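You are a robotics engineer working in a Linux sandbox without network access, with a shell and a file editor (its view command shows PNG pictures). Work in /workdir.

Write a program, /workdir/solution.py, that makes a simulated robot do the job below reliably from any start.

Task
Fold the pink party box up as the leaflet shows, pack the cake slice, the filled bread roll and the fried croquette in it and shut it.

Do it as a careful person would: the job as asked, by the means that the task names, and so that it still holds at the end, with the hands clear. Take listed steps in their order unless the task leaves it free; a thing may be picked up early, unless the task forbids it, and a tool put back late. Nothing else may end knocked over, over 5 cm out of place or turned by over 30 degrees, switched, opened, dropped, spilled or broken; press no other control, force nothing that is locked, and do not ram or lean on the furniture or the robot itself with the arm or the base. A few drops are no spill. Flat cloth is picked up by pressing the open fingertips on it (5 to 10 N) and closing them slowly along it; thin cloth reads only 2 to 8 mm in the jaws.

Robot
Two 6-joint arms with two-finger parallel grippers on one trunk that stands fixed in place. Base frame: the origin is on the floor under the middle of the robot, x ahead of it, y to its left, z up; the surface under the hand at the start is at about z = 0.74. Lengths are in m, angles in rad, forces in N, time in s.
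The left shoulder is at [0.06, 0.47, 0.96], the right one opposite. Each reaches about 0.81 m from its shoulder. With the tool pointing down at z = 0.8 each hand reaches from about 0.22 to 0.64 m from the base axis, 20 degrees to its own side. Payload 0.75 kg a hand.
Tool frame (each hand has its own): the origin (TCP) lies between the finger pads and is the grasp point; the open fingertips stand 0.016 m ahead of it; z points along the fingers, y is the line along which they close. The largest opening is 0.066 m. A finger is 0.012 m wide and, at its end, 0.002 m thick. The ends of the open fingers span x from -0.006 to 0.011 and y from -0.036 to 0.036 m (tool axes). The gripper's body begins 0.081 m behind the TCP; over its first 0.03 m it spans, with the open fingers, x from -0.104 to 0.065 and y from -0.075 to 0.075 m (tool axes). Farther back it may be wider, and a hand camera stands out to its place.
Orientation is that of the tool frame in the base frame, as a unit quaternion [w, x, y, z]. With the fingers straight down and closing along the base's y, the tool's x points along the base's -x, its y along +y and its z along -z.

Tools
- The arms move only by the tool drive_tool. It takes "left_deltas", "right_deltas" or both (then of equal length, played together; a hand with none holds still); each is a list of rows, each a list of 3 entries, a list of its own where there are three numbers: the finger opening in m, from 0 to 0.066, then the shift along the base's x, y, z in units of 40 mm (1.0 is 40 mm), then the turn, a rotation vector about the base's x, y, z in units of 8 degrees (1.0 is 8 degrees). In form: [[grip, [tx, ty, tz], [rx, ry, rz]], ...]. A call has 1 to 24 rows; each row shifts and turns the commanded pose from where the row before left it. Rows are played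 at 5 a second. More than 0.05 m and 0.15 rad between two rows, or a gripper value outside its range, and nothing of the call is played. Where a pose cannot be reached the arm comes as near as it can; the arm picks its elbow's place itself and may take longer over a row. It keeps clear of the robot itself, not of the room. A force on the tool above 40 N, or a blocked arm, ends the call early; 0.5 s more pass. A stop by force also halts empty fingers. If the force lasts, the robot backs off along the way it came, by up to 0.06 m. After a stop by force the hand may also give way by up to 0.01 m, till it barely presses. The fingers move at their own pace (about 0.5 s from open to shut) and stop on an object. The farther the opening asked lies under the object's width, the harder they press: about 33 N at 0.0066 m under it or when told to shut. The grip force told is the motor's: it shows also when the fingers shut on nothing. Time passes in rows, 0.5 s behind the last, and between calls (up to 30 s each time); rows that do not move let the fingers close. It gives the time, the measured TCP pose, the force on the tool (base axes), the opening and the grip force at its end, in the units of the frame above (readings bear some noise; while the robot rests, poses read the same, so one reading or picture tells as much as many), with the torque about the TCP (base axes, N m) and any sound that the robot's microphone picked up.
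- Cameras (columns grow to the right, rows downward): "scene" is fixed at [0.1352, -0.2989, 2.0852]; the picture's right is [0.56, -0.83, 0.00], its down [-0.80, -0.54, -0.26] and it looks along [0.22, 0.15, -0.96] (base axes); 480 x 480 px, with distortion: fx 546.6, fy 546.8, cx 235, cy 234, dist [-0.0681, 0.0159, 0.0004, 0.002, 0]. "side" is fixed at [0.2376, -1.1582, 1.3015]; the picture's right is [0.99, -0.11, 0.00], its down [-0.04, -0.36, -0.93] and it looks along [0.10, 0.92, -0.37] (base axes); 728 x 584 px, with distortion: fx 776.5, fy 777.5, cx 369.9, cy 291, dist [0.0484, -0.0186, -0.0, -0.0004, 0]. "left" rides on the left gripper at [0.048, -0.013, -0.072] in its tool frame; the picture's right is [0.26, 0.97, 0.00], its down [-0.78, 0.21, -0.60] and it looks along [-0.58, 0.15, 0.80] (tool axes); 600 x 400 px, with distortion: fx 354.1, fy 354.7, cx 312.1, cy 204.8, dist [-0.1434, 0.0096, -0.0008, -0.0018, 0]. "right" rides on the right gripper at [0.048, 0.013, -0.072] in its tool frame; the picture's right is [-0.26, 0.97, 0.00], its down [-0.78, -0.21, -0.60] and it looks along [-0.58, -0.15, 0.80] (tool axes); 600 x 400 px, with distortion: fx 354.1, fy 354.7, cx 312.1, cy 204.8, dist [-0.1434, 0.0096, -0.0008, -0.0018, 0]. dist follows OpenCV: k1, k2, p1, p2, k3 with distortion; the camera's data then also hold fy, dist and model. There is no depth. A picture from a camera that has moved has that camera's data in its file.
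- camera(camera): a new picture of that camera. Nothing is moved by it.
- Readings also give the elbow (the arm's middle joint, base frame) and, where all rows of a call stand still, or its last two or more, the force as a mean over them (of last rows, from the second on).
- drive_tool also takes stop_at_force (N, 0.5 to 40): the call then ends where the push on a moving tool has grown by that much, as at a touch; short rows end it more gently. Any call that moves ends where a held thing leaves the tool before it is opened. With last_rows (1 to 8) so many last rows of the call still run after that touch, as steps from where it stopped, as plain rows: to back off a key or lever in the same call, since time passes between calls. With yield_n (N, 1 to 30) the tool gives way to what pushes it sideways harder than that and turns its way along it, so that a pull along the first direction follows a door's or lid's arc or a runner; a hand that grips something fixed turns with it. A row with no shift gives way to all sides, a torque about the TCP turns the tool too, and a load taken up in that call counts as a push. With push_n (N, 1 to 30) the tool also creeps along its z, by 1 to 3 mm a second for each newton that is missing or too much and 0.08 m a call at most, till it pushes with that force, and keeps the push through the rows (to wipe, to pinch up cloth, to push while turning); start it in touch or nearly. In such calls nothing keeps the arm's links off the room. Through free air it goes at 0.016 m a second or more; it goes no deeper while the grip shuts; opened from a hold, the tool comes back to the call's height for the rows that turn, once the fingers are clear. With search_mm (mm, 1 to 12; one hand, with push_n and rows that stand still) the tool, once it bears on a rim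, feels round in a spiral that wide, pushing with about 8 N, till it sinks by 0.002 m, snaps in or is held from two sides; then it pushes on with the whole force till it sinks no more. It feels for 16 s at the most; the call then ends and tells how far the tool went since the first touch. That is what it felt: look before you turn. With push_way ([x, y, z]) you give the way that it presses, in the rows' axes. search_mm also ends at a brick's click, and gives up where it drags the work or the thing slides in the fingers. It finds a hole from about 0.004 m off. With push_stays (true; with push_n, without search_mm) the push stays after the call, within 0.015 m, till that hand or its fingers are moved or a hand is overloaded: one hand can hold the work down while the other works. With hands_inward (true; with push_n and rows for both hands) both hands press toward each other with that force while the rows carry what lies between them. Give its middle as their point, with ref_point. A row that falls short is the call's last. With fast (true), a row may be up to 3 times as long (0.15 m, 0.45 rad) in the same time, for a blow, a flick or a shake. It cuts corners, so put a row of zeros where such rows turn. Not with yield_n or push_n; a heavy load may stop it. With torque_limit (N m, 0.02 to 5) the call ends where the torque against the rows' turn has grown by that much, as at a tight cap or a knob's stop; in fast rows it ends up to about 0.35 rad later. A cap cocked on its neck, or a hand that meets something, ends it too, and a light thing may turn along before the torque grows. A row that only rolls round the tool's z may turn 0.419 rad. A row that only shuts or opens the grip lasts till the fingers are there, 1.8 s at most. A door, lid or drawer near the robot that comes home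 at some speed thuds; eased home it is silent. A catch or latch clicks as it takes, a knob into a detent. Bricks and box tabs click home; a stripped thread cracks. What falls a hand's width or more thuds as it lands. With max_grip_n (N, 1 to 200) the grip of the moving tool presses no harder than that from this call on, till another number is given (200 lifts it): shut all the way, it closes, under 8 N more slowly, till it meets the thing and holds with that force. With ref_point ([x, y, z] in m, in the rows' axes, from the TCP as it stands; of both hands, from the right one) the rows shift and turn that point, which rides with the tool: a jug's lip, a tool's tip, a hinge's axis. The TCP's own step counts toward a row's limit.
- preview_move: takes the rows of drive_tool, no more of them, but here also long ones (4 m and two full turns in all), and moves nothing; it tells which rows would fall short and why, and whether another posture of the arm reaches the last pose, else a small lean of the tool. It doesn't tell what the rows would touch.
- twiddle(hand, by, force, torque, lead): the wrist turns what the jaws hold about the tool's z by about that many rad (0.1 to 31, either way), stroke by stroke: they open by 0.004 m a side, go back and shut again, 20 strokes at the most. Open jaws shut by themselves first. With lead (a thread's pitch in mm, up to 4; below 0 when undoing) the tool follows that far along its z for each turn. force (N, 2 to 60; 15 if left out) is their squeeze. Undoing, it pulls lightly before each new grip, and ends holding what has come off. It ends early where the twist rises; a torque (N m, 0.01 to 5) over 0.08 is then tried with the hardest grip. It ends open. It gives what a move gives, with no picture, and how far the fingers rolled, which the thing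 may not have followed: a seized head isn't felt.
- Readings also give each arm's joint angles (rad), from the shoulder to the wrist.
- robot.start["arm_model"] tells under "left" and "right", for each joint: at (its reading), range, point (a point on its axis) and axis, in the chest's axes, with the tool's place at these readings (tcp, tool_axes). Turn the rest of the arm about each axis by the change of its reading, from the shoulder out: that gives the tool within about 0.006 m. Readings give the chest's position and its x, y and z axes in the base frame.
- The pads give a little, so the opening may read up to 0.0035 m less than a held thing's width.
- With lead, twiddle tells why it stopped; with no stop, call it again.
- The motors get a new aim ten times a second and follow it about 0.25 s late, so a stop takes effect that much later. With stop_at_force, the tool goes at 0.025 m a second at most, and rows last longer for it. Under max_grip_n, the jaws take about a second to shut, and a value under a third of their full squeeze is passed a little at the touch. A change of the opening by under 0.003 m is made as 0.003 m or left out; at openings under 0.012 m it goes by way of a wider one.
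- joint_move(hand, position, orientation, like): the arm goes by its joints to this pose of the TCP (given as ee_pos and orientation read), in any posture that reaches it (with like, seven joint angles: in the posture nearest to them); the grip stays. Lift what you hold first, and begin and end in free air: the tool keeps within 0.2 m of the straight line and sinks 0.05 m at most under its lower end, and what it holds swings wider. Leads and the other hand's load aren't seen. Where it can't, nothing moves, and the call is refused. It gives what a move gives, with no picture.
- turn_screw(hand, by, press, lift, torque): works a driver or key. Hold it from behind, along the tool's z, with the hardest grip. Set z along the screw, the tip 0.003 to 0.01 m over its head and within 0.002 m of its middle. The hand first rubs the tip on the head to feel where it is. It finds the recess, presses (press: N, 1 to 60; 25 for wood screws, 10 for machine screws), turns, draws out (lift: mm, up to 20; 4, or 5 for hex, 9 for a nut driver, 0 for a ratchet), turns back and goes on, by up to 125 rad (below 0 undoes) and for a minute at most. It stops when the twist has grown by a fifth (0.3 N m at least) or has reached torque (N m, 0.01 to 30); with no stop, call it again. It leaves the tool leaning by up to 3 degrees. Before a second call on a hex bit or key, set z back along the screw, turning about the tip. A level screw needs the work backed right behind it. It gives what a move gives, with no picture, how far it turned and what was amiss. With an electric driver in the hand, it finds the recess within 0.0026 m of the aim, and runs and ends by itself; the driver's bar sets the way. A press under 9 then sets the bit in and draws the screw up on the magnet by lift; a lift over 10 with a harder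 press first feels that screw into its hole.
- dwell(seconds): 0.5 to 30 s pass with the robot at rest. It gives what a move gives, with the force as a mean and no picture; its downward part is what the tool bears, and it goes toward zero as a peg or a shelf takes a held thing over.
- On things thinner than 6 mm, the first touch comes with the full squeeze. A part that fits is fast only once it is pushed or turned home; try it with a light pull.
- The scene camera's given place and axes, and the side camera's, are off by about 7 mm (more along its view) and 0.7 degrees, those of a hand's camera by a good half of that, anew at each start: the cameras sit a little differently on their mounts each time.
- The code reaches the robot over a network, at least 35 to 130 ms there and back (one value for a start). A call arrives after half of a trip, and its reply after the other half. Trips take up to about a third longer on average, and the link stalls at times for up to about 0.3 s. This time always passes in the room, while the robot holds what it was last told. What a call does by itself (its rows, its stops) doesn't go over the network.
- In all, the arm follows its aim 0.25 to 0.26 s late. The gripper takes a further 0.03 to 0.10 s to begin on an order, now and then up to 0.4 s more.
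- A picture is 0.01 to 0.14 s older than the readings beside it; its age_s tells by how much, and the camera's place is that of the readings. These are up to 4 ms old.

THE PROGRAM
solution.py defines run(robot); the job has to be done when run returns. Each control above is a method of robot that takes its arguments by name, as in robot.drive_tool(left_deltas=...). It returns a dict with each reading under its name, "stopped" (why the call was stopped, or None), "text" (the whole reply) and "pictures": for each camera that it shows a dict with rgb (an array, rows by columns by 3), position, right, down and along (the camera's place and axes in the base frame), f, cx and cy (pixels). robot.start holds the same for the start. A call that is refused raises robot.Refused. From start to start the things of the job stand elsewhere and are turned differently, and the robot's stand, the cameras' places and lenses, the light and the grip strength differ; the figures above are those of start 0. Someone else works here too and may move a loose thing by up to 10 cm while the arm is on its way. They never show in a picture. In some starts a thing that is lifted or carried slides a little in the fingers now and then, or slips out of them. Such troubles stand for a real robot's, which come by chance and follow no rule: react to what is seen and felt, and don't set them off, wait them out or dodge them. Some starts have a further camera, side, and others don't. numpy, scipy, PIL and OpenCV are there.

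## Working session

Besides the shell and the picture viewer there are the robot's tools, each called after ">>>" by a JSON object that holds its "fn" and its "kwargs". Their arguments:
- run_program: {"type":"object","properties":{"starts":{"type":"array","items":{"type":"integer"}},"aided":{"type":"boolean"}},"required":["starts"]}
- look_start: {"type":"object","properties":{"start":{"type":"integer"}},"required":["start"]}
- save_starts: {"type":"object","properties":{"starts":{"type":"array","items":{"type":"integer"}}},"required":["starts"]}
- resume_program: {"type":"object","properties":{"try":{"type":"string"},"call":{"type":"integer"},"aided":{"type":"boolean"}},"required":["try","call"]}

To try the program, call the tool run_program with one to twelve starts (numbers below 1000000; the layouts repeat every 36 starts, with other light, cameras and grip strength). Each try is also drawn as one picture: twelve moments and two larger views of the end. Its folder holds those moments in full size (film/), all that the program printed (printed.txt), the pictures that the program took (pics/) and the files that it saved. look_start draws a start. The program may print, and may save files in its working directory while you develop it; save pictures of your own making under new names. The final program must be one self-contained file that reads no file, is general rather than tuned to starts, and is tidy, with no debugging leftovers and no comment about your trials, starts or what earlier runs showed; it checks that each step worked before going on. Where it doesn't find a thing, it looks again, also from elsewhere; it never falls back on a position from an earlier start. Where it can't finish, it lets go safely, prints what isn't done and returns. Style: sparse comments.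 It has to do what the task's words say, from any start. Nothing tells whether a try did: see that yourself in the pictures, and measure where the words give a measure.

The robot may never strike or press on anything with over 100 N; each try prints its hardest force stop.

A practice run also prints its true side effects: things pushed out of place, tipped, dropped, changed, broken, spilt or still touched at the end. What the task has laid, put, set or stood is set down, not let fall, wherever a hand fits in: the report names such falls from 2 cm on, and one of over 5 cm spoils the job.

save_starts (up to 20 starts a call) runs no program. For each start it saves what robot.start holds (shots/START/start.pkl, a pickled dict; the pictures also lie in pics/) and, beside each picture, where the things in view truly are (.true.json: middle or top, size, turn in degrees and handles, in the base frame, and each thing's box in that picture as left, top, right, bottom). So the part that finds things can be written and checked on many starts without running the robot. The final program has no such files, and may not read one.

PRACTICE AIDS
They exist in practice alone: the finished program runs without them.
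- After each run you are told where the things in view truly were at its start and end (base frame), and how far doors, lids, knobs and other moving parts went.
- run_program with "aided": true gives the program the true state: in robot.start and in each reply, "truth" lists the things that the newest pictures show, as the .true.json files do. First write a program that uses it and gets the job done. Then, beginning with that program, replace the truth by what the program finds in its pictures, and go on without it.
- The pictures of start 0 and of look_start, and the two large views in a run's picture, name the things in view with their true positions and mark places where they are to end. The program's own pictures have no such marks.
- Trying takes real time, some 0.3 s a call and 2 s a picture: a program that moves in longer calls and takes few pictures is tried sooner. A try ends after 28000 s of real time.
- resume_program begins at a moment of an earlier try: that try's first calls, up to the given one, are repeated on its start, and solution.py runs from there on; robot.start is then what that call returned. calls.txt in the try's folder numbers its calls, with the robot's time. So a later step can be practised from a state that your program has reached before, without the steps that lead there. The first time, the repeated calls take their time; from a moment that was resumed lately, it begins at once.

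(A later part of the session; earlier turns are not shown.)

```bash
cd /workdir && ls && wc -l dev/*.py && cat build.py && ls runs | tail -20
```

```text
an1.py
an2.py
an3.py
build.py
cal.py
cal2.py
cal3.py
dev
dry.py
ed.py
fg.py
fg2.py
fmap.py
hand.py
hub.py
hub2.py
ident.py
ld.py
le.py
le2.py
lf.py
mont.py
old
p1.py
pics
pk.py
pv.py
r1.py
r2.py
reach.py
rect.py
rp.py
runs
shots
sim.py
solution.py
st.py
start0
t1.py
top.py
v
vh.py
vs.py
vt.py
   436 dev/base.py
    30 dev/c1.py
   281 dev/core.py
   104 dev/dbg.py
    22 dev/e1.py
    14 dev/e10.py
    12 dev/e11.py
    14 dev/e12.py
    29 dev/e13.py
    10 dev/e14.py
    25 dev/e15.py
    15 dev/e16.py
     6 dev/e17.py
    19 dev/e2.py
    27 dev/e20.py
    26 dev/e21.py
    12 dev/e22.py
    11 dev/e23.py
    25 dev/e24.py
    22 dev/e3.py
    23 dev/e4.py
    20 dev/e5.py
    17 dev/e6.py
    13 dev/e7.py
    15 dev/e8.py
    17 dev/e9.py
   437 dev/job.py
    25 dev/kin.py
    86 dev/model.py
   271 dev/ops.py
   131 dev/plan.py
    22 dev/probe_sync.py
   336 dev/see.py
     3 dev/t.py
    70 dev/x0.py
   118 dev/x1.py
   131 dev/x2.py
  2875 total
import sys,glob,pickle,base64,zlib,re
# build.py final | build.py [from=RUN_startN:STEP] [last=N] [film=a,b] [extra=file]
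A=dict(a.split('=') for a in sys.argv[1:] if '=' in a)
parts=[open(f'dev/{n}.py').read() for n in ('core','model','see','plan','base','job')]
src='\n\n'.join(parts)
if 'final' in sys.argv:
    src=''.join(l for l in src.splitlines(True) if '#DEV' not in l)
else:
    st=None
    if 'from' in A:
        r,k=A['from'].split(':'); s=pickle.load(open(f'runs/{r}/state.pkl','rb'))[int(k)]; st=base64.b64encode(zlib.compress(pickle.dumps(s))).decode(); print('resume',r,'call',s[2])
    src+=f"\nSTATE={st!r}\nLAST={A.get('last',99)}\nFILM={A.get('film','').split(',')}\n"+open('dev/dbg.py').read()+(open(f"dev/{A['extra']}.py").read() if 'extra' in A else '')
compile(src,'solution.py','exec'); open(A.get('out','solution.py'),'w').write(src)
109_start144
109_start145
109_start146
109_start147
109_start148
109_start149
109_start150
109_start151
109_start152
109_start153
110_start143
110_start150
110_start151
111_start150
112_start151
113_start146
113_start150
114_start146
114_start150
115_start151
```

```bash
cd /workdir && cat dev/job.py
```

```text
def arc(hinge, out, deg, r, t=0):
    """The point r from the crease and t outside the middle of a panel folded by deg."""
    return hinge + (out * cos(deg) + Z * sin(deg)) * r + (out * sin(deg) - Z * cos(deg)) * t


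def on_roll(box, angles, r):
    return on_panel(box, 'inner', dict(zip(('front', 'top', 'inner'), angles)), 0, -131.5 - r)


def on_lid(box, angles, r, x=0, inside=0):
    return on_panel(box, 'lid', dict(zip(('back', 'lid'), angles)), x, 124.6 + r, inside)


def ear_way(box, s, e, R, start, peak=155, r=45, grip=40):
    """Waypoints that roll the outer fingertip round an ear's crease, low down so that the side stays upright."""
    u, v = box.x * s, box.y * e
    hinge = box(s * 84, e * 63.2, 17)
    corners = [R @ (k, np.sign(R[:, 1] @ u) * t, 0) for k in (-6, 6) for t in (0, 2)]
    way, p, angles = [], None, np.linspace(peak, start - 4, 13)
    for a, b in zip(angles, np.r_[angles[1:], start - 14]):
        n = u * cos((a + b) / 2) + v * sin((a + b) / 2)
        corner = min(corners, key=lambda c: c @ n) * [1, 1, 0]
        if p is None:
            p = hinge + (v * cos(a) - u * sin(a)) * r + n * 1.5 - corner
        way.append(at(p + pad(R, u, grip), R, grip, push=-n * (a + 30) / 130))
        p = hinge + rot(Z, (b - a) * s * e) @ (p + corner - hinge) - corner
    return [at(way[-1][0] + u * 13 - v * 10, R, OPEN)] + way[::-1]


def roll_way(box, R, now):
    """Waypoints for the inner finger to curl the front over the ears, while the outer one comes to back the wall."""
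    out, way = -box.y, []
    for front, curl in ((35, 16), (48, 28), (60, 40), (69, 50), (75, 62), (79, 76), (82, 90), (85, 104), (87, 118), (89, 132),
                        (90, 146), (90, 160), (90, 172)):
        angles, total = (front, curl / 2, curl / 2), front + curl
        if total < 112:
            p = on_roll(box, angles, 56.5) - Z * 17 + out * 9
        else:
            p = on_roll(box, angles, 43) + out * 2 * (total < 180) + Z * 6 * abs(R[2, 0])
        grip = min(OPEN, (box(0, -68) - p) @ out + np.interp(total, (185, 215), (24, 0))) if total > 170 else OPEN
        push = arc(0, out, min(total, 190), 0, -np.interp(total, (60, 180, 230), (1, 4, 3)))
        way.append(at(p - pad(R, out, grip), R, grip, push))
    if now['top'] + now['inner'] < 75:
        return [at(way[0][0] + out * 20, R, OPEN)] + way
    leaned = lean(out, 30) @ R      # already curled: the outer finger stands the wall up first
    wall = [arc(box(0, -66.6, 1.5), out, a, 50, 1.5) for a in np.linspace(now['front'] - 15, 90, 4)]
    return [at(p + pad(leaned, out), leaned, OPEN) for p in wall] + [at(way[-4][0] + Z * 10, R, 44)] + way[-4:]


def wing_way(box):
    """Waypoints that lift the lid by its near wing and so crease the back wall."""
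    return [at(on_lid(box, angles, 68, -72, 26), lean(-box.y, sum(angles) * 0.38) @ down(box.y), 0)
            for angles in ((0, 0), (10, 4), (25, 8), (45, 12), (66, 12))]


def lid_way(box, path, depth=-1.5, force=1.5):
    """Waypoints for the inner finger to push the lid over, while the other one backs the rear wall."""
    R, way = lean(box.y, 38) @ down(box.x), []
    for *angles, r in path:
        if angles[0] < 65:
            p, push = on_lid(box, angles, r) - Z * 30 - box.y * 4, -box.y * force
        else:
            inward = arc(0, box.y, sum(angles), 0, -1)
            p, push = on_lid(box, angles, r) + inward * depth, inward * force
        way.append(at(p + pad(R, -box.y), R, OPEN, push))
    return way


class Job(Bench):
    FAR_SIDE, WALLS, LID, SHUT = Pose(360, 135, 12), Pose(418, 60, 2), Pose(408, -125, 2), Pose(385, 10, 0)
    SLOTS = {'croquette': (8, 41, 24), 'bread roll': (-39, -2, 0), 'cake slice': (30, -6, 0)}      # x, y and the hand's lean
    ASIDE = -255

    def holds(self, spots):
        """Ways to press on one of these spots with shut fingers."""
        return [Option(a, [(p, lean(heading(home(a, p) + way), deg) @ down(heading(home(a, p) + bulk)), 0)], cost + deg / 10,
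                       line=line, graze=6, margin=p[0] - self.table.near)
                for a in self.arms for line, p, cost in spots
                for way, deg in [(0, 10)] + [(way, deg) for way in (-60, -30, 0, 30, 60) for deg in (22, 34)]
                for bulk in (50, 95, 140, 180, 220, 265, 310)]

    def pushers(self, hinges, out, length, last):
        """Ways to push a panel's edge with the pad of the outer finger, up to last(hinge)."""
        along, options = np.cross(Z, out), []
        tilts, skews = (-30, -20, -10, 10, 20, 30), ((20, 12, 26)[self.attempt % 3], 27)
        for arm, (line, hinge), tilt, tip_in, bulk, skew in product(self.arms, hinges, tilts, (12, 17), (-1, 1), skews):
            R = rot(Z, skew * np.sign(tilt)) @ lean(along, tilt) @ lean(out, tip_in) @ down(along * bulk)
            tips = (arc(hinge, out, 0, length + 10), OPEN), (arc(hinge, out, 90, length - 14), 59), last(hinge)
            poses = [(p + pad(R, out, grip), R, grip) for p, grip in tips]
            inset = (hinge + out * length)[0] - self.table.near
            options.append(Option(arm, poses, abs(line) / 20 + abs(tilt) / 10 + (17 - tip_in) / 3 + 8 * (skew != skews[0]),
                                  line=line, reach=555, margin=max(inset - 14, -inset - 4)))
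        return options

    def lift_edge(self, arm, hinge, out, length):
        """Lift a panel off the table by the friction on its edge, so that it stays ajar. Gives the felt crease."""
        edge, force = arc(hinge, out, 0, length, 1.5), (10, 13, 8)[self.attempt % 3]
        before = edge + out * 10
        if self.attempt % 2 and (edge + out * 45)[0] > self.table.near + 15:      # feel for the table first
            self.go({arm: [at(before + Z * 3, step=5), at(before, push=-Z * 5, step=3)]})
            low = np.r_[edge[:2], arm.tip[2]]
            self.go({arm: [at(low + out * 10, push=-Z), at(low - out * 6, push=-Z, step=3)]})
            self.go({arm: [at(low, push=-Z * 5 - out * 3)] * 3 + [at(push=-Z * 3.5 - out * force)]})
        else:
            self.go({arm: [at(before + Z * 3, step=5), at(before, push=-Z * 2.5, step=3),
                           at(edge, push=-Z * 2.5 - out * 3, step=4), at(push=-Z * 2.5 - out * force)]})
        miss = arm.tip - edge
        felt = hinge + out * np.clip(miss @ out + 2, -8, 8) + Z * np.clip(miss[2], -4, 4)
        self.go({arm: [at(push=-Z * k - out * force) for k in (1.2, 0)] +
                      [at(arc(hinge, out, a, length, 1.5), push=-out * force) for a in (2, 6, *np.linspace(14, 42, 4))]})
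        self.go({arm: [at(arc(felt, out, 25, length + 6, 1.5)), at(arc(felt, out, 0, length + 8, -4), step=8)]})
        return felt

    def fold_over(self, worker, name, hinge, out, length, top, hold):
        """Lift a panel, get beneath it, and hold it folded to top so that it springs back to where it should stand."""
        arm, R = worker.arm, worker.R
        hinge = hinge + pad(R, out) + Z * 6 * abs(R[2, 0])
        if self.angles[name] < 12:
            hinge = self.lift_edge(arm, hinge, out, length)

        def over(a, push):
            grip = np.interp(a, (80, 150), (OPEN, 16))
            return at(arc(hinge, out, a, length - 14, 1.5) + pad(R, out, grip - OPEN), grip=grip, push=arc(0, out, a, 0, -push))

        way = [at(arc(hinge, out, 0, length + 6, 1.5) + Z * 2, step=4),
               at(arc(hinge, out, 0, length - 1, 1.5) + Z * 2, push=-out * 3, step=4)]
        way += [at(arc(hinge, out, a, length, 1.5) + R[:, 2] * 12, push=-out * 5) for a in range(18, 72, 9)]
        self.go({arm: way + [over(a, np.interp(a, (140, 170), (4, 11))) for a in np.linspace(80, top, 9)]}, hold=hold)
        self.go({arm: [over(a, 0) for a in np.linspace(top - 10, 80, 4)] +
                      [at(arc(hinge, out, 72, length - 5, 3)), at(arc(hinge, out, 76, length + 20, 3))]})

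    def fold_side(self, s):
        side, ears, lines = ('side', s), [('ear', s, 1), ('ear', s, -1)], (-45, 0, 45)

        def step(box):
            out = box.x * s
            return (self.pushers([(y, box(s * 81.5, y, 1.5)) for y in lines], out, 58.2, lambda c: (arc(c, out, 165, 44), 16)),
                    self.holds([(y, box(-s * 50, y + d, 3), abs(d) / 5)
                                for y in lines for d in (-20, 0, 20) if abs(y + d) < 50]),
                    [side], [{side: 135}, {side: 160, **dict.fromkeys(ears, -77)}])

        if s > 0 and not self.attempt:
            self.arrange(step, self.FAR_SIDE)
            self.calibrate()
        worker = self.engage(step, self.FAR_SIDE if s > 0 else self.WALLS)
        self.outcomes = [{side: a, **dict.fromkeys(ears, e)} for a, e in ((92, -35), (92, -15), (60, -15), (20, 0), (0, 0))]
        self.fold_over(worker, side, self.box(s * 81.5, worker.line, 1.5), self.box.x * s, 58.2, 167, 30)

    def fold_ear(self, s, e):
        ear = 'ear', s, e

        def step(box):
            options = []
            for arm, tilt, bulk in product(self.arms, (24, 30), (-1, 1)):
                way = ear_way(box, s, e, lean(box.y * e, tilt) @ down(box.y * bulk), self.angles[ear])
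                options.append(Option(arm, [way[i][:3] for i in (0, 4, 9, -1)], abs(tilt - 28) / 10, reach=580))
            return (options, self.holds([(0, box(-s * x, -e * y, 3), y / 10) for x in (0, 25, 50) for y in (-20, 0, 20, 40)]),
                    [('side', s), ear], [{ear: a} for a in (45, 90, 135)])

        worker = self.engage(step, self.WALLS)
        self.outcomes = [{('side', s): 82, ear: a} for a in (87, self.angles[ear])]
        arm, way = worker.arm, ear_way(self.box, s, e, worker.R, min(self.angles[ear], 70))
        self.go({arm: way}, hold=12)
        self.go({arm: [at(*point[:3]) for point in way[-2:-7:-1]] + [at(way[-6][0] + Z * 70)]})

    def raise_front(self):
        """The hand that holds a side lifts the box a little, so that the other gets a finger under the front."""
        def step(box):
            return (self.pushers([(0, box(0, -128, 1.5))], -box.y, 60, lambda _: (on_roll(box, (82, 28, 28), 44), OPEN)),
                    self.pinches(box), ['front', 'top', 'inner'], [dict(front=70, top=25, inner=25)])

        worker = self.engage(step, self.WALLS)
        sides = {('side', s): self.angles['side', s] - 2 for s in (1, -1)}
        self.outcomes = [dict(front=a, top=b, inner=b) | sides for a, b in ((41, 10), (15, 8), (0, 8), (0, 0))]
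        arm, R, box, out = worker.arm, worker.R, self.box, -self.box.y
        holder = self.left if arm is self.right else self.right
        level, shift = holder.aim(), pad(R, out) + Z * 6 * abs(R[2, 0])
        self.go({arm: [at(box(0, -198, 2) + shift, step=4)],
                 holder: [at(level[0] + Z * 11, rot(box.x, -2) @ level[1], step=4)]})
        way = [at(box(0, -184, 2) + shift, push=-out * 2, step=4)]
        way += [at(on_roll(box, a, 56.5) + shift + R[:, 2] * 12, push=-out * 2)
                for a in ((3, 10, 10), (8, 15, 15), (15, 19, 19), (25, 22, 22), (37, 24, 24))]
        way += [at(on_roll(box, a, 44) + shift, push=-out * 2)
                for a in ((50, 25, 25), (62, 26, 26), (72, 27, 27), (82, 28, 28))]
        self.go({arm: way, holder: [at(), at(), at(*level, step=4)]}, hold=2)
        self.go({arm: [at(on_roll(box, a, 44) + shift) for a in ((62, 22, 22), (45, 16, 16))] +
                      [at(on_roll(box, (30, 10, 10), 70) + shift + Z * 20)]})

    def square_side(self, s):
        box, things = self.box, [self.things(self.box)]
        options = ranked(o.rate(self.table, things) for o in self.pinches(box) if o.side == s)
        if options:
            self.note('square', box, options[0].margin, options[:1])  #DEV
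            self.approach(options[:1], box)
            self.pinch(options[0], box)
            self.inspect()

    def lock_tabs(self, arm, box, R):
        """Squeeze the double wall and rock it, which walks its tabs along the floor until they click into their slots."""
        self.go({arm: [at(grip=32), at(box(0, -59, 14), lean(box.y, -7) @ R, step=6)]})
        self.shut(arm, 200)
        for tilt in (0, 7, 0, -7) * 3 + (0,):
            self.go({arm: [at(R=lean(box.y, tilt) @ R)]}, hold=1)
            self.locked = arm.width < 12 and self.clicks > 0
            if self.locked and not tilt:
                break
        middle = (arm.tip - box.c) @ box.y
        self.open(arm, 30)
        return middle

    def level_top(self, arm, box, middle):
        """The fingers stay a little apart, so that no edge of the card jams between them."""
        self.go({arm: [at(box(0, middle, 85))]})
        for y in (middle + 1, middle + 4):
            self.go({arm: [at(box(0, y, 78), grip=4)]}, hold=2, free=True)
            self.go({arm: [at(box(0, y, 61), push=-Z * 14, step=5)]}, hold=2)
            self.go({arm: [at(), at(box(0, y, 85))]})

    def roll_front(self):
        """Curl the front over the ears and lock it."""
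        def step(box):
            options = []
            for arm, tilt, bulk in product(self.arms, (-20, -10, 0, 10, 20), (-1, 1)):
                way = roll_way(box, lean(box.x, tilt) @ down(box.x * bulk), self.angles)
                options.append(Option(arm, [way[i][:3] for i in (0, -6, -1)], abs(tilt) / 10, reach=570))
            return (options, self.pinches(box), ['front', 'top', 'inner', ('ear', 1, -1), ('ear', -1, -1)],
                    [dict(front=90, top=45, inner=45)])

        for s in (1, -1):
            if self.angles['front'] < 80 and (self.attempt or self.angles['side', s] < 87):
                self.square_side(s)
        worker = self.engage(step, self.WALLS)
        self.outcomes = [dict(front=a, top=b, inner=c)
                         for a, b, c in ((90, 90, 90), (52, 56, 44), (50, 30, 70), (47, 12, 45), (47, 22, 8))]
        arm, R, box = worker.arm, worker.poses[-1][1], self.box
        way = roll_way(box, R, self.angles)
        self.go({arm: way[:-4]})
        if arm.tip[2] > arm.aim()[0][2] + 9:
            raise Trouble('the front does not curl over')
        self.go({arm: way[-4:]}, step=4)      # slowly, as the jaws run ahead of the arm
        for _ in range(4):
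            middle = self.lock_tabs(arm, box, R)
            if self.locked:
                del self.outcomes[1:]
                self.estimate.fold({name: 90 for s in (-1, 1) for name in (('side', s), ('ear', s, -1))}, 1)
                return self.level_top(arm, box, middle)
        self.go({arm: [at(box(0, -66, 30), grip=OPEN), at(box(0, -75, 115), step=10)]})

    def fold_wing(self, s):
        wing = 'wing', s

        def step(box):
            out = box.x * s
            return (self.pushers([(0, box(s * 77.2, 201, 1.5))], out, 49.8, lambda c: (arc(c, out, 165, 36), 16)),
                    self.holds([(0, box(-s * x, 201 + d, 3), abs(d) / 5 + (55 - x) / 10)
                                for x in (25, 40, 55) for d in (-20, 0, 20)]),
                    [wing], [{wing: 135}])

        worker = self.engage(step, self.LID)
        self.outcomes = [{wing: a} for a in (98, 60, 20, 0)]
        self.fold_over(worker, wing, self.box(s * 77.2, 201, 1.5), self.box.x * s, 49.8, 163, 25)

    def fold_flap(self):
        """Only part way: the flap's spring against the front wall is what keeps the lid shut."""
        def step(box):
            lines = (-30, 0, 30)
            return (self.pushers([(x, box(x, 247.1, 1.5)) for x in lines], box.y, 49.6, lambda c: (arc(c, box.y, 120, 36), 38)),
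                    self.holds([(x, box(x + d, y, 3), abs(d) / 5) for x in lines for d in (-15, 0, 15) for y in (135, 150)]),
                    ['flap'], [{'flap': 120}])

        worker = self.engage(step, self.LID)
        self.outcomes = [{'flap': a} for a in (70, 45, 20, 0)]
        self.fold_over(worker, 'flap', self.box(worker.line, 247.1, 1.5), self.box.y, 49.6, 118, 25)

    def set_aside(self, kind):
        food, table = self.foods[kind], self.table
        others = [f for f in self.foods.values() if f is not food]
        taken = np.vstack([panel_points(self.box, self.angles, PANELS)] + [f.points for f in others])
        spots = [np.array([x, y, TABLE]) for x in range(260, 621, 20) for y in range(self.ASIDE - 25, -460, -20)
                 if x > table.near + 50 and y > table.right + 50]

        def gap(p):
            return min(np.linalg.norm((taken - p)[:, :2], axis=1).min(), table.room(p[None]) - 8, 62)

        spots = [p for p in spots if gap(p) > 45]
        if not spots:
            raise Trouble(f'no room is found for the {kind}')
        spot = min(spots, key=lambda p: np.linalg.norm(p - food.centre) + 2 * max(p[0] - 500, 0) - 30 * gap(p))
        places = [(Food(kind, spot, heading(a)), 1, np.eye(3), abs(sin(a)) * 4) for a in range(0, 360, 45)]
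        clear = all(f.gap(np.linspace(food.centre, spot, 30)) > 48 for f in others)
        self.carry(kind, lambda food: self.transfers(food, places, 16 if clear else 42, 1) or self.fetches(food))

    def fetches(self, food):
        """Ways to bring a food that lies too far out nearer to the right shoulder."""
        things, way = self.things(self.box, [food.kind]), home(self.right, food.centre)
        places = [Food(food.kind, food.centre + heading(way + a) * r, rot(Z, spin) @ food.axis)
                  for a in (-50, -25, 0, 25, 50) for r in (45, 100) for spin in range(0, 360, 45)]
        places = [(f, 1, np.eye(3), max(np.linalg.norm((f.centre - self.right.kin.shoulder)[:2]) - 660, 0) / 2)
                  for f in places if f.gap(things) > 12 and self.table.room(f.points) > 0]
        return self.transfers(food, places, 42, 2)

    def packed(self, kind):
        """In the box and, as far as can be had, out of the way of the lid's wings and flap; these nudge round things aside."""
        food = self.foods[kind]
        x, y, _ = ((food.points - self.box.c) @ self.box.R).T
        clear = np.abs(x).max() < 68 and y.min() > -48
        return food.inside(self.box) and (clear or kind != 'cake slice' or self.attempt > 2)

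    def pack(self, kind):
        self.arrange(self.lid_step, self.SHUT)
        box, others = self.box, [f for f in self.foods.values() if f.kind != kind]
        x, y, deg = self.SLOTS[kind]
        places = [(Food(kind, box(x + dx, y + dy), box.x * way), 5 + deg / 10, lean(-box.y, deg), np.hypot(dx, dy) / 1.5)
                  for way in (1, -1) for dx in (0, -5, 5) for dy in (0, -4, 4)]
        places = [place for place in places if all(f.gap(place[0].points) > 4 for f in others)]

        def aim(p):
            self.confirm(box, self.left)
            return box.carried(self.box, p)

        if not self.transfers(self.foods[kind], places, 74):
            self.set_aside(kind)
        self.carry(kind, lambda food: self.transfers(food, places, 74), aim)

    def raise_back(self):
        def step(box):
            way = wing_way(box)
            return ([Option(self.left, [(*way[0][:2], 36), way[2][:3], way[-1][:3]])],
                    self.holds([(0, box(x, y, 3), x / 10) for x in (0, 25) for y in (-10, 10)]),
                    ['back', 'lid', 'flap', ('wing', 1), ('wing', -1)], [{'back': 70}])

        arm = self.engage(step, self.SHUT).arm
        self.outcomes = [dict(back=a, lid=b) for a, b in ((26, 0), (10, 15), (0, 0))]
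        way = wing_way(self.box)
        self.go({arm: [at(way[0][0], step=8)]})
        self.shut(arm, 6)
        self.go({arm: way}, step=15, hold=20)
        self.go({arm: [way[-2]]})
        self.open(arm, 30)
        self.go({arm: [at(arm.tip - arm.R[:, 2] * 70)]})

    def lid_step(self, box):
        way = lid_way(box, ((25, 0, 124), (62, 10, 124), (90, 90, 50)))
        holds = [(box(0, -58, 62), lean(-box.y, 58) @ down(box.x), 0), (box(0, -51, 92), lean(-box.y, 36) @ down(box.x), 0)]
        worker = Option(self.left, [point[:3] for point in way], shared=2, graze=99)
        return [worker], [Option(self.right, holds, graze=99)], [], [{}]

    def shut_lid(self):
        """One hand pushes the lid over; the other holds the front, steers the flap in behind it and presses the lid home."""
        worker, holder = self.arrange(self.lid_step, self.SHUT)
        arm, other, planned = worker.arm, holder.arm, self.box
        self.approach([holder], planned)
        self.press({other: planned.carried(self.box, holder.p)}, 8)
        self.confirm(planned, other)
        self.outcomes = [dict(back=a, lid=b, flap=c)
                         for a, b, c in ((88, 92, 87), (85, 75, 75), (59, 54, 60), (50, 25, 65), (26, 5, 70))]
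        box, out = self.box, self.box.y
        p, R, grip, *_ = lid_way(box, [(25, 0, 124)])[0]

        def lower(lid, ways):
            self.go({arm: lid_way(box, [(90, lid, 50 / sin(lid))], 2, 4), **ways})
            if arm.tip[2] > arm.aim()[0][2] + 12:
                raise Trouble('the lid does not go down')

        self.travel({arm: (p + out * 25, R, grip)}, 210)
        self.go({arm: lid_way(box, ((25, 5, 124), (45, 5, 124), (62, 10, 124), (70, 10, 66), (85, 14, 66), (90, 25, 66),
                                    (90, 40, 52), (90, 54, 47), (90, 56, 58)))})
        self.go({other: [at(other.tip), at(other.tip + Z * 5 - out * 2, step=3), at(box(0, -105, 72))]})
        self.go({arm: lid_way(box, [(90, 61, 57)]), other: [at(box(0, -115, 125), holder.poses[1][1]), at(box(0, -73, 135))]})
        self.go({other: [at(box(0, y, z), push=out * 2, step=8) for y, z in ((-63, 105), (-51, 92))]})
        for y, z, lid in ((-52, 82, 66), (-54, 71, 76)):
            lower(lid, {other: [at(box(0, y, z), push=out * 2, step=8)]})
        self.go({other: [at(box(0, -100, 92))]})
        for lid in (83, 90):
            lower(lid, {})
        self.go({other: [at(box(0, -40, 92)), at(box(0, -40, 62), push=-Z * 4, step=6)]}, hold=10)
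        self.go({arm: [at(arm.tip + Z * 60 + out * 10, step=10)], other: [at(other.tip), at(other.tip + Z * 60, step=10)]})

    def steps(self):
        """What is to be done: its name, how, and whether it is done."""
        def folded(name, least):
            return lambda: self.angles[name] > least - self.attempt

        steps = [('find the things', self.survey, lambda: bool(self.foods)),
                 ('clear the table', lambda: self.set_aside(self.in_the_way()[0].kind), lambda: not self.in_the_way())]
        steps += [('fold up a side', partial(self.fold_side, s), folded(('side', s), 83)) for s in (1, -1)]
        steps += [('fold in an ear', partial(self.fold_ear, s, e), folded(('ear', s, e), 76 - 6 * e))
                  for e in (1, -1) for s in (1, -1)]
        steps += [('raise the front', self.raise_front, folded('front', 25)),
                  ('lock the front wall', self.roll_front, lambda: self.locked and self.angles['front'] > 80)]
        steps += [('fold a wing of the lid', partial(self.fold_wing, s), folded(('wing', s), 80)) for s in (1, -1)]
        steps += [('fold the flap of the lid', self.fold_flap, folded('flap', 55))]
        steps += [('raise the back wall', self.raise_back, lambda: self.angles['back'] + self.angles['lid'] > 18)]
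        steps += [('pack the ' + kind, partial(self.pack, kind), partial(self.packed, kind)) for kind in self.SLOTS]
        return steps + [('shut the lid', self.shut_lid, lambda: self.angles['back'] + self.angles['lid'] > 170)]

    def in_the_way(self):
        return sorted((f for f in self.foods.values() if f.centre[1] > self.ASIDE), key=lambda f: f.centre[1])

    def see_through(self, action, done):
        """Do a step until it is seen to be done; after a trouble, nothing is tried before the box is found again."""
        troubles, unsure = 0, False
        for self.attempt in range(10):
            try:
                if unsure:
                    self.recover()
                unsure = False
                if done() or troubles > 5:
                    break
                action()
                if self.outcomes != [{}]:
                    self.inspect()
            except (Trouble, ValueError, IndexError) as trouble:      # the latter two: a fit or a search came up empty
                print('trying again:', trouble)
                troubles, unsure = troubles + 1, True
        return not unsure and done()

    def recover(self):
        self.let_go()
        if not all(arm.synced for arm in self.arms):      # close to the shoulders, the arms sag least
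            self.move({arm: self.parked(arm) for arm in self.arms})
        if self.foods:
            self.inspect()
            if self.angles['back'] < 40:
                with suppress(Trouble):
                    self.find_foods()


def run(robot):
    job = Job(robot, robot.start)
    steps = job.steps()
    while steps and job.see_through(*steps[0][1:]):
        steps.pop(0)
    if steps:
        with suppress(Trouble):
            job.let_go()
        print('not done:', ', '.join(name for name, _, _ in steps))
```

```bash
cd /workdir && cat dev/base.py
```

```text
class Bench(Motion):
    """Keeps track of the box and the foods, and moves them about the table."""
    SPOTS = {'base': [(0, 15), (0, -30)], 'back': [(0, 90)], 'lid': [(0, 165), (0, 230)], 'front': [(0, -100)],
             'inner': [(0, -165)], ('side', 1): [(105, 0)], ('side', -1): [(-105, 0)]}

    def __init__(self, robot, start):
        super().__init__(robot, start)
        self.estimate, self.table, self.white, self.seen = Estimate(), None, {}, {}
        self.outcomes, self.attempt, self.locked = [{}], 0, False

    @property
    def box(self):
        return self.estimate.box

    @property
    def angles(self):
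        return self.estimate.angles

    @property
    def foods(self):
        """Where they were last seen; those in the box go with it."""
        return {kind: food.carried(box, self.box) if food.inside(box) else food for kind, (food, box) in self.seen.items()}

    def raised(self):
        return [name for name, (R, _) in panel_frames(self.angles).items() if R[2, 2] < 0.99]

    def things(self, box, but=()):
        """Points on the raised panels and on the foods, were the box in that pose."""
        now = self.box
        foods = [now.carried(box, f.points) if f.inside(now) else f.points for f in self.foods.values() if f.kind not in but]
        return np.vstack([panel_points(box, self.angles, [name for name in self.raised() if name not in but]), *foods])

    def move(self, goals):
        top = max(panel_points(self.box, {**self.angles, **angles}, PANELS)[:, 2].max() for angles in self.outcomes)
        self.travel(goals, max(top - TABLE + 28, 90))

    def parked(self, arm, y=480):
        return np.array([300, y * arm.side, TABLE + 200]), down(X), OPEN

    def picture(self, arm=None):
        name = arm.name if arm else 'scene'
        picture = self.estimate.place(Picture(self.robot.camera(camera=name)['pictures'][name], arm))
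        if name not in self.white:
            self.white[name] = picture.table_colour()
        picture.balance(self.white[name])
        return picture

    def explain(self, pictures, shift):
        """Fit the likeliest outcome of the last step to the pictures. Gives how many rim samples agree and how many don't."""
        fits = []
        for angles in self.outcomes:
            estimate = copy.deepcopy(self.estimate)
            estimate.loosen(Estimate.BOX, (shift, shift, shift / 3))
            estimate.loosen(np.r_[Estimate.OFFSET['left'], Estimate.OFFSET['right']], 0.04 * D)
            estimate.loosen(Estimate.FOLDS, np.where(np.abs(estimate.x[Estimate.FOLDS]) > 5, shift / 5, 0))
            estimate.fold(angles)
            agree, differ = np.sum([estimate.fit(picture) for picture in pictures], 0)
            fits.append((agree / 15 - differ - 12 * bool(fits), agree, differ, estimate))
        _, agree, differ, estimate = max(fits, key=lambda fit: fit[0])
        self.fits = fits  #DEV
        if agree > 3 * differ:
            self.estimate, self.outcomes = estimate, [{}]
            for arm in self.arms:
                arm.correct(estimate.x[Estimate.OFFSET[arm.name]])
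        return agree, differ

    def views(self, arm, target, height):
        """The poses from which the arm's camera sees the target between the fingers."""
        options = []
        for bulk in range(0, 360, 30):
            for way, deg in [(0, 0)] + [(way, deg) for way in range(0, 360, 45) for deg in (17, 34)]:
                R = lean(heading(way), deg) @ down(heading(bulk))
                ray = R @ SIGHT
                p = target + ray * (height - 88 * R[2, 2]) / ray[2] - R @ (45, 0, -88)
                if p[0] > 270 and p[1] * arm.side > -200:
                    options.append(Option(arm, [(p, R, OPEN)], bulk=heading(bulk)).rate(self.table, [np.zeros((0, 3))]))
        return [o for o in options if o.margin > 14]

    def lookout(self, arm, target):
        wanted = target + (-70, 190 * arm.side, 0)
        options = [o for o in self.views(arm, target, 220) if (o.p - target)[1] * arm.side > 130]
        if not options:
            return self.parked(arm)
        return min(options, key=lambda o: np.linalg.norm((o.p - wanted)[:2]) - 150 * o.bulk @ heading(-30 * arm.side)).poses[0]

    def find_box(self, picture, yaws):
        score, *pose = self.estimate.search(picture, yaws)
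        if score > 0.4:
            self.estimate.put(Estimate.BOX, pose, (12, 12, 3))
            self.estimate.fit(picture)
        return score > 0.4

    def inspect(self, shift=5):
        """Look the box over with all cameras, and search for it if it isn't as expected."""
        self.let_go()
        expected = copy.deepcopy(self.estimate)
        for attempt in range(4):
            self.move({arm: self.lookout(arm, self.box(0, 40)) for arm in self.arms})
            pictures = [self.picture(), self.picture(self.left), self.picture(self.right)]
            worked, (agree, differ) = self.outcomes[0], self.explain(pictures, shift)
            if agree > 3 * differ:
                for name in LEAVES:
                    if name in worked:
                        self.estimate.measure(pictures, name)
                return
            if attempt in (1, 2):
                self.move({arm: self.parked(arm, 400 + 60 * attempt) for arm in self.arms})
                pictures = [self.picture()]
            self.estimate = copy.deepcopy(expected)
            if attempt < 3:
                self.find_box(pictures[0], self.box.yaw + (np.arange(-45, 46, 3) if attempt < 2 else np.arange(0, 360, 4)))
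        raise Trouble('the box is not found')

    def confirm(self, planned, *arms):
        """Check from where the hands are that the box still lies as planned, and refine its pose."""
        agree, differ = self.explain([self.picture(arm) for arm in arms], 4)
        if agree <= 3 * differ + 20:
            agree, differ = self.explain([self.picture()], 4)
        if 0 < differ >= agree / 3 or not self.box.near(planned, 14, 5):
            raise Trouble('the box has moved')

    def calibrate(self):
        """Look at the blank in postures far apart until the cameras' places on the hands are known."""
        for arm, other in (self.arms, self.arms[::-1]):
            options = self.views(arm, self.box(0, 30), 110)
            joints, taken = np.array([arm.kin.inverse(o.p, o.R) * [1, 1, 1, 1, 1, 0.4] for o in options]), []
            mount = Estimate.CAMERA[arm.name][:3]
            while len(taken) < min(len(options) / 3, 7) and self.estimate.P.diagonal()[mount].max() > 1.2:
                known = joints[taken] if taken else joints.mean(0)
                taken.append(np.linalg.norm(joints[:, None] - known, axis=2).min(1).argmax())
                self.move({arm: options[taken[-1]].poses[0], other: self.parked(other)})
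                self.explain([self.picture(arm)], 0)

    def survey(self):
        """Find the blank, the table and the foods, and calibrate the arms and cameras on the blank."""
        self.estimate, self.table = Estimate(), None
        for y in (480, 600, 330):
            self.move({arm: self.parked(arm, y) for arm in self.arms})
            picture = self.picture()
            if self.find_box(picture, range(-180, 180, 4)):
                break
        else:
            raise Trouble('the blank is not found')
        self.table = Table(picture, self.estimate.silhouette(picture, self.estimate.x)[0])
        self.inspect(0)
        self.calibrate()
        self.move({arm: self.parked(arm) for arm in self.arms})
        agree, differ = self.explain([self.picture()], 0)
        if agree <= 8 * differ:
            raise Trouble('the blank has moved')
        self.table = Table(picture, self.estimate.silhouette(picture, self.estimate.x)[0])
        self.table.widen(self.picture(self.right))
        self.find_foods()

    def find_foods(self):
        found, spots = {}, [(x, y) for y in (-250, -80, -380) for x in (350, 520)]
        for spot in [None, *spots]:
            if spot:
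                options = self.views(self.right, np.r_[spot, TABLE], 200)
                self.move({self.left: self.parked(self.left), self.right: max(options, key=lambda o: -o.R[2, 2]).poses[0]})
            else:
                self.move({arm: self.parked(arm, 560) for arm in self.arms})
            for picture in [self.picture()] + ([self.picture(self.right)] if spot else []):
                found = {**{f.kind: f for f in find_foods(picture, self.table)}, **found}
            if len(found.keys() | {f.kind for f in self.foods.values() if f.inside(self.box)}) == len(Food.SIZES):
                self.seen.update({kind: (food, self.box) for kind, food in found.items()})
                return
        raise Trouble('not found: ' + ', '.join(kind for kind in Food.SIZES if kind not in found))

    def approach(self, options, planned):
        """Bring the hands to just over their first poses, checking on the way that the box is still there."""
        height = max(max(o.p[2] for o in options) - TABLE + 30, self.things(planned)[:, 2].max(initial=0) - TABLE + 28, 90)
        goals = {o.arm: (o.arm.above(o.p, o.R, height), o.R, o.grip) for o in options}
        self.move({arm: goals.get(arm) or self.parked(arm) for arm in self.arms})
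        self.confirm(planned, *goals)
        self.go({o.arm: [at(planned.carried(self.box, o.p) + Z * 15)] for o in options}, step=25)
        for o in options:
            o.arm.learn(12)

    def press(self, spots, force):
        self.go({arm: [at(p + Z * 5, step=6), at(p - Z, push=-Z * 3, step=3)] for arm, p in spots.items()})
        if any(arm.tip[2] > p[2] + 7 for arm, p in spots.items()):
            raise Trouble('something is in the way of the fingers')
        self.go({arm: [at(arm.tip, push=-Z * force)] for arm in spots})

    def footing(self, box):
        """The margin that the box leaves to the table's edge, the leaflet and the foods beside it."""
        points = panel_points(box, self.angles, PANELS)
        beside = [f.gap(points) - 8 for f in self.foods.values() if not f.inside(self.box)]
        return min(box(*MIDDLE)[0] - self.table.near - 22, self.table.room(points), *beside)

    def draggers(self, box, goal):
        """Rated ways for a hand to press on the flat card and go along with it to that pose."""
        half, options = box.towards(goal, 0.5), []
        things = [self.things(box), self.things(goal)]
        spots = [(*spot, 3) for name, spots in self.SPOTS.items() if name not in self.raised() for spot in spots]
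        for arm, spot, deg, bulk in product(self.arms, spots, (6, 20, 34), (0, 70, -70)):
            way = home(arm, half(*spot))
            R = lean(heading(way), deg) @ down(-heading(way + bulk))
            poses = [(b(*spot), b.R @ half.R.T @ R, 0) for b in (box, goal)]
            cost = deg / 10 + abs(bulk) / 30 + np.linalg.norm(spot - MIDDLE) / 60
            inset = min(p[0] for p, _, _ in poses) - self.table.near
            options.append(Option(arm, poses, cost, spot=np.array(spot), margin=inset, shared=1, graze=9))
        return [o.rate(self.table, things) for o in options]

    def pinches(self, *boxes):
        """Ways to take an upright side between the pads, with the box in each of these poses."""
        sides, height = [s for s in (1, -1) if self.angles['side', s] > 70], 44 if self.locked else 32
        return [Option(arm, [(box(s * 84, y, height), lean(box.y, tilt) @ down(box.y * bulk), 48) for box in boxes],
                       abs(y) / 10 + abs(tilt) / 10, side=s)
                for s, arm, y, tilt, bulk in product(sides, self.arms, (0, -20, 20), range(-36, 37, 12), (-1, 1))]

    def pinch(self, option, planned):
        """Take a side; this also stands it upright, while the box slides to suit the fingers."""
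        self.go({option.arm: [at(planned.carried(self.box, option.p) - self.box.x * 2.5 * option.side, step=8)]})
        self.shut(option.arm, 20)
        if not 0.7 < option.arm.width < 7:
            raise Trouble('the side is not held')
        self.estimate.fold({('side', option.side): 90}, 2)

    def pull(self, option, goal):
        box, arm = self.box, option.arm
        self.approach([option], box)
        self.pinch(option, box)
        start, p, R = self.box, arm.tip, arm.R
        self.estimate.put(Estimate.BOX, np.r_[goal.c[:2], goal.yaw], (8, 8, 3))
        self.go({arm: [at(start.carried(b, p), b.R @ start.R.T @ R) for b in (start.towards(goal, 0.5), goal)]}, step=12)

    def slide(self, hands, goal):
        box = self.box
        self.approach(hands, box)
        path = [self.box.towards(goal, t) for t in np.linspace(0, 1, 5)]
        self.press({o.arm: path[0](*o.spot) for o in hands}, 7)
        self.estimate.put(Estimate.BOX, np.r_[goal.c[:2], goal.yaw], (12, 12, 4 if len(hands) == 2 else 10))
        ways = {o.arm: [at(np.r_[b(*o.spot)[:2], o.arm.tip[2]], b.R @ box.R.T @ o.R, step=10,
                           push=5 * unit(b(*o.spot) - a(*o.spot) + 1e-6) - Z * 7) for a, b in zip(path, path[1:])]
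                for o in hands}
        self.go({o.arm: ways[o.arm] + [at(push=-Z * 7), at(), at(goal(*o.spot) + Z * 20, step=10)] for o in hands})

    def mover(self, box, goal, least=0):
        """A way to move the box between these poses: by a side, or flat under the fingertips (of both hands, to turn it)."""
        def apart(a, b):
            return (a.arm is self.left and np.linalg.norm(a.spot - b.spot) >= 135
                    and min((p[0] - q[0])[1] for p, q in zip(a.poses, b.poses)) > 90)

        for o in ranked(o.rate(self.table, [self.things(box), self.things(goal)]) for o in self.pinches(box, goal))[:1]:
            if o.margin > least + 3:
                self.note('drag', goal, o.margin, [o])  #DEV
                return partial(self.pull, o, goal)
        options = self.draggers(box, goal)
        margin, *hands = choose(options, options, apart, lambda o: o)
        if margin > least:
            self.note('drag', goal, margin, hands)  #DEV
            return partial(self.slide, hands, goal)
        for o in ranked(options) if goal.yaw == box.yaw else ():
            if np.linalg.norm(o.spot - MIDDLE) < 120 and o.margin > least:
                self.note('drag', goal, o.margin, [o])  #DEV
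                return partial(self.slide, [o], goal)

    def clearance(self, box, goal):
        """How far the card stays from the leaflet and from the robot's column on its way between these poses."""
        points = np.vstack([panel_points(box.towards(goal, t), self.angles, PANELS) for t in (0.3, 0.6, 1)])
        return min(self.table.room(points), np.hypot(*points.T[:2]).min() - COLUMN)

    def turning_place(self, spin):
        """Where there is both room and reach to turn the box by that much."""
        turns = [[centred(np.array([x, y, TABLE]), self.box.yaw + a) for a in (0, spin)]
                 for x in range(400, 299, -10) for y in range(60, 161, 20)]
        turns.sort(key=lambda t: np.linalg.norm(t[0](*MIDDLE)[:2] - (400, 80)) / 10 - min(self.clearance(*t), 10))
        return next((t for t in turns[:20] if self.mover(*t)), turns[0])

    def drag(self, goal):
        """Move the box towards that pose; a wide turn is made in parts."""
        box = self.box
        spin = wrap(goal.yaw - box.yaw)
        if abs(spin) > 55:
            start, end = self.turning_place(45 * np.sign(spin))
            goal = end if box.near(start, 45, 1) else start
        elif self.clearance(box, goal) < -8:
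            goal = centred(goal(*MIDDLE), box.yaw)
        half, level = box.towards(goal, 0.5), centred(goal(*MIDDLE), box.yaw)
        for part, least in [(goal, 0), (half, 0)] + [(level, 0)] * (not box.near(level, 15, 1)) + [(half, -8)]:
            move = self.mover(box, part, least)
            if move:
                move()
                return self.inspect(0)
        raise Trouble('the box is out of reach')

    def plan(self, box, step, least):
        """step(box) gives the worker's and the holder's options, the worked panels, and angles that these pass through."""
        if self.footing(box) <= least:
            return -np.inf, None, None
        workers, holders, worked, states = step(box)
        riders = [name for name in states[-1] if name not in worked]
        things, now = self.things(box, worked + riders), panel_points(box, self.angles, worked + riders)
        last = np.vstack([things, panel_points(box, {**self.angles, **states[-1]}, riders)])
        swept = np.vstack([things] + [panel_points(box, {**self.angles, **angles}, worked + riders) for angles in states])
        margin, worker, holder = choose([o.rate(self.table, [things, things, last], now, least) for o in workers], holders,
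                                        lambda a, b: a.line == b.line, lambda o: o.rate(self.table, [swept], now, least), least)
        return min(margin, self.footing(box)), worker, holder

    def best_pose(self, step, usual):
        """The pose nearest to the usual one that leaves a step a good margin, or else the best one; and that margin."""
        best, goal = -15, usual
        changes = np.mgrid[-60:61:20, -40:41:40, -10:11:10].reshape(3, -1).T
        changes = sorted(changes, key=lambda d: np.linalg.norm(d * (1, 1, 3)))
        for scale, enough in ((1, 10), (0.4, 5)):
            x, y, yaw = *goal.c[:2], goal.yaw
            for change in changes:
                if best >= enough:
                    break
                pose = Pose(*((x, y, yaw) + change * scale))
                margin = self.plan(pose, step, best + 1)[0]
                if margin > best + 1:
                    best, goal = margin, pose
        self.note('goal', goal, best, [])  #DEV
        return goal, best

    def arrange(self, step, usual):
        """Drag the box to where a step can be done, at or near its usual pose; gives the hands' options there."""
        goal, wanted = None, 4
        for _ in range(14):
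            margin, *hands = self.plan(self.box, step, wanted) if self.box.near(usual, 110, 19) else [-np.inf]
            if margin > wanted:
                self.note('plan', self.box, margin, hands)  #DEV
                return hands
            if goal:
                wanted -= 2 * (self.box.near(goal, 20, 8) and wanted > -6)
                self.drag(goal)
            else:
                goal, best = self.best_pose(step, usual)
                if best < -8:
                    break
                wanted = min(wanted, best - 3)
        raise Trouble('no place is found for the next step')

    def engage(self, step, usual, force=20):
        """Hold the box down with one hand and bring the other to its place; gives that one's option."""
        worker, holder = self.arrange(step, usual)
        planned = self.box
        self.approach([worker, holder], planned)
        if holder.grip:
            self.pinch(holder, planned)
        else:
            self.press({holder.arm: planned.carried(self.box, holder.p)}, force)
        self.confirm(planned, worker.arm)
        return worker

    def grasps(self, food, daring):
        """Ways to take a food: squarely; if daring, askew too; if more so, with either hand and at full stretch."""
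        ways = {'cake slice': [(90, 42, 0), (0, 54, 6), (62, 53, 10), (118, 53, 10)],
                'croquette': [(90, 24, 0), (60, 30, 8), (120, 30, 8), (0, 58, 24)],
                'bread roll': [(a, 51, 0) for a in range(0, 180, 30)]}[food.kind]
        stretches = product(self.arms, (0, 10, -10), (0, 12, 22)) if daring > 1 else [(self.right, 0, 0)]
        for (arm, cant, short), (angle, width, cost), flip in product(stretches, ways, (0, 180)):
            closing = rot(Z, angle + flip) @ food.axis
            span = max(np.ptp(food.points @ closing), width)
            for tilt in (0, 12, -12, 24, -24, 33, -33, 40, -40, 46, -46) if daring or not cost else ():
                R = rot(closing, tilt) @ frame(-Z, closing)
                p = food.centre + Z * food.height / 2 + R[:, 2] * (food.height / 4 - 3 * sin(abs(tilt))) / cos(tilt)
                pose = p + Z * abs(cant) * 0.3 - R[:, 2] * (short, short, 0), lean(closing, cant) @ R, min(span + 22, OPEN)
                yield Option(arm, [pose], cost + abs(tilt) / 8 + (abs(cant) + short) / 3 + max(15 + 20 * R[2] @ SIGHT, 0),
                             width=width, span=span)

    def transfers(self, food, places, height, daring=0):
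        """Rated ways to take the food to one of these places: a Food, the floor's height, the hand's lean and a cost."""
        things, options = self.things(self.box, [food.kind]), []
        grasps = ranked(o.rate(self.table, [things], least=-2) for o in self.grasps(food, daring))
        for o, (place, floor, tilt, extra) in product(grasps[:90], places):
            spin = tilt @ frame(Z, place.axis) @ frame(Z, o.R[:, 0] * [1, 1, 0] if food.kind == 'bread roll' else food.axis).T
            p1, angle = place.centre + spin @ (o.p - food.centre) + Z * floor, rotvec(spin)
            poses = [*o.poses, ((o.p + p1) / 2 + Z * height, turn(angle / 2) @ o.R, o.width),
                     (p1, spin @ o.R, min(o.span + 7, OPEN))]
            option = Option(o.arm, poses, o.cost + extra + np.linalg.norm(angle), width=o.width, height=height, up=tilt[:, 2],
                            margin=min(jaw_gap(things, *pose) for pose in poses[::2]))
            option.place = place  #DEV
            options.append(option.rate(self.table, [things], least=-2))
        return ranked(options)

    def spot(self, arm, kind, near):
        """Look for a food near that point with the arm's camera."""
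        found = [f for f in find_foods(self.picture(arm), self.table, near[:2], (70, 70), 1) if f.kind == kind]
        if not found:
            raise Trouble(f'the {kind} is not where it should be')
        self.seen[kind] = min(found, key=lambda f: np.linalg.norm(f.centre - near)), self.box

    def sight(self, kind, transfers):
        """Hover over a food until the way chosen to move it still suits what the hand's camera shows."""
        planned = None
        for _ in range(4):
            ways = transfers(self.foods[kind])
            if not ways:
                raise Trouble(f'no way is found to move the {kind}')
            for o in (o for o in ways if planned and o.arm is planned.arm):
                if o.merit > ways[0].merit - 8 and np.linalg.norm(o.p - planned.p) < 25 and np.trace(o.R @ planned.R.T) > 2.8:
                    return o
            planned = ways[0]
            self.move({self.right: self.parked(self.right), self.left: self.lookout(self.left, self.box(0, 60)),
                       planned.arm: (planned.p + planned.R @ (12, 0, -75), planned.R, OPEN)})
            self.spot(planned.arm, kind, planned.p)
        raise Trouble(f'the {kind} keeps moving')

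    def carry(self, kind, transfers, before_placing=lambda p: p):
        """Take a food to another place, or put it back if that can't be done."""
        o = self.sight(kind, transfers)
        self.note('carry', o.place, o.margin, [o])  #DEV
        arm, ((p, R, grip), _, (p1, R1, grip1)) = o.arm, o.poses
        self.go({arm: [at(p - R[:, 2] * 33, R)]}, step=20, free=True)
        food = self.foods[kind]
        self.spot(arm, kind, p)
        if np.linalg.norm(self.foods[kind].centre - food.centre) > 4 + self.attempt:
            raise Trouble(f'the {kind} has moved')
        halfway = p + R[:, 2] * (TABLE + food.height - 8 - p[2]) / R[2, 2]
        self.go({arm: [at(p - R[:, 2] * 30, grip=grip), at(halfway, step=8)]})
        if arm.tip[2] > halfway[2] + 6.5 + self.attempt / 2:
            raise Trouble(f'a finger has come down on the {kind}')
        self.go({arm: [at(p, step=8)]})
        self.shut(arm, 4)
        held, rise = arm.width, o.up * o.height / o.up[2]
        if not food.width - 14 < held < o.width + 2:
            raise Trouble(f'the {kind} is not held well')
        try:
            self.go({arm: [at(p + Z * o.height, step=12), at(p1 + rise + Z * 5, R1)]}, step=20, free=True)
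            p1 = before_placing(p1)
            self.go({arm: [at(p1 + rise - o.up * 5, step=5)]}, free=True)
        except Trouble:
            if arm.width > held - 7:
                self.go({arm: [at(p + Z * o.height, R, step=20), at(p + Z * 2, step=8)]})
            raise
        if arm.width < held - 7:
            raise Trouble(f'the {kind} has slipped')
        self.go({arm: [at(p1 + o.up * min(o.height - 6, 15), step=10), at(p1, step=4)]})
        self.open(arm, grip1)
        self.go({arm: [at(p1 + R1 @ (0, 0, -30), step=10), at(p1 + R1 @ (0, 0, -75) + Z * 10),
                       at(p1 + R1 @ (12, 0, -75) + Z * 10, grip=OPEN)]})
        self.spot(arm, kind, p1)
```

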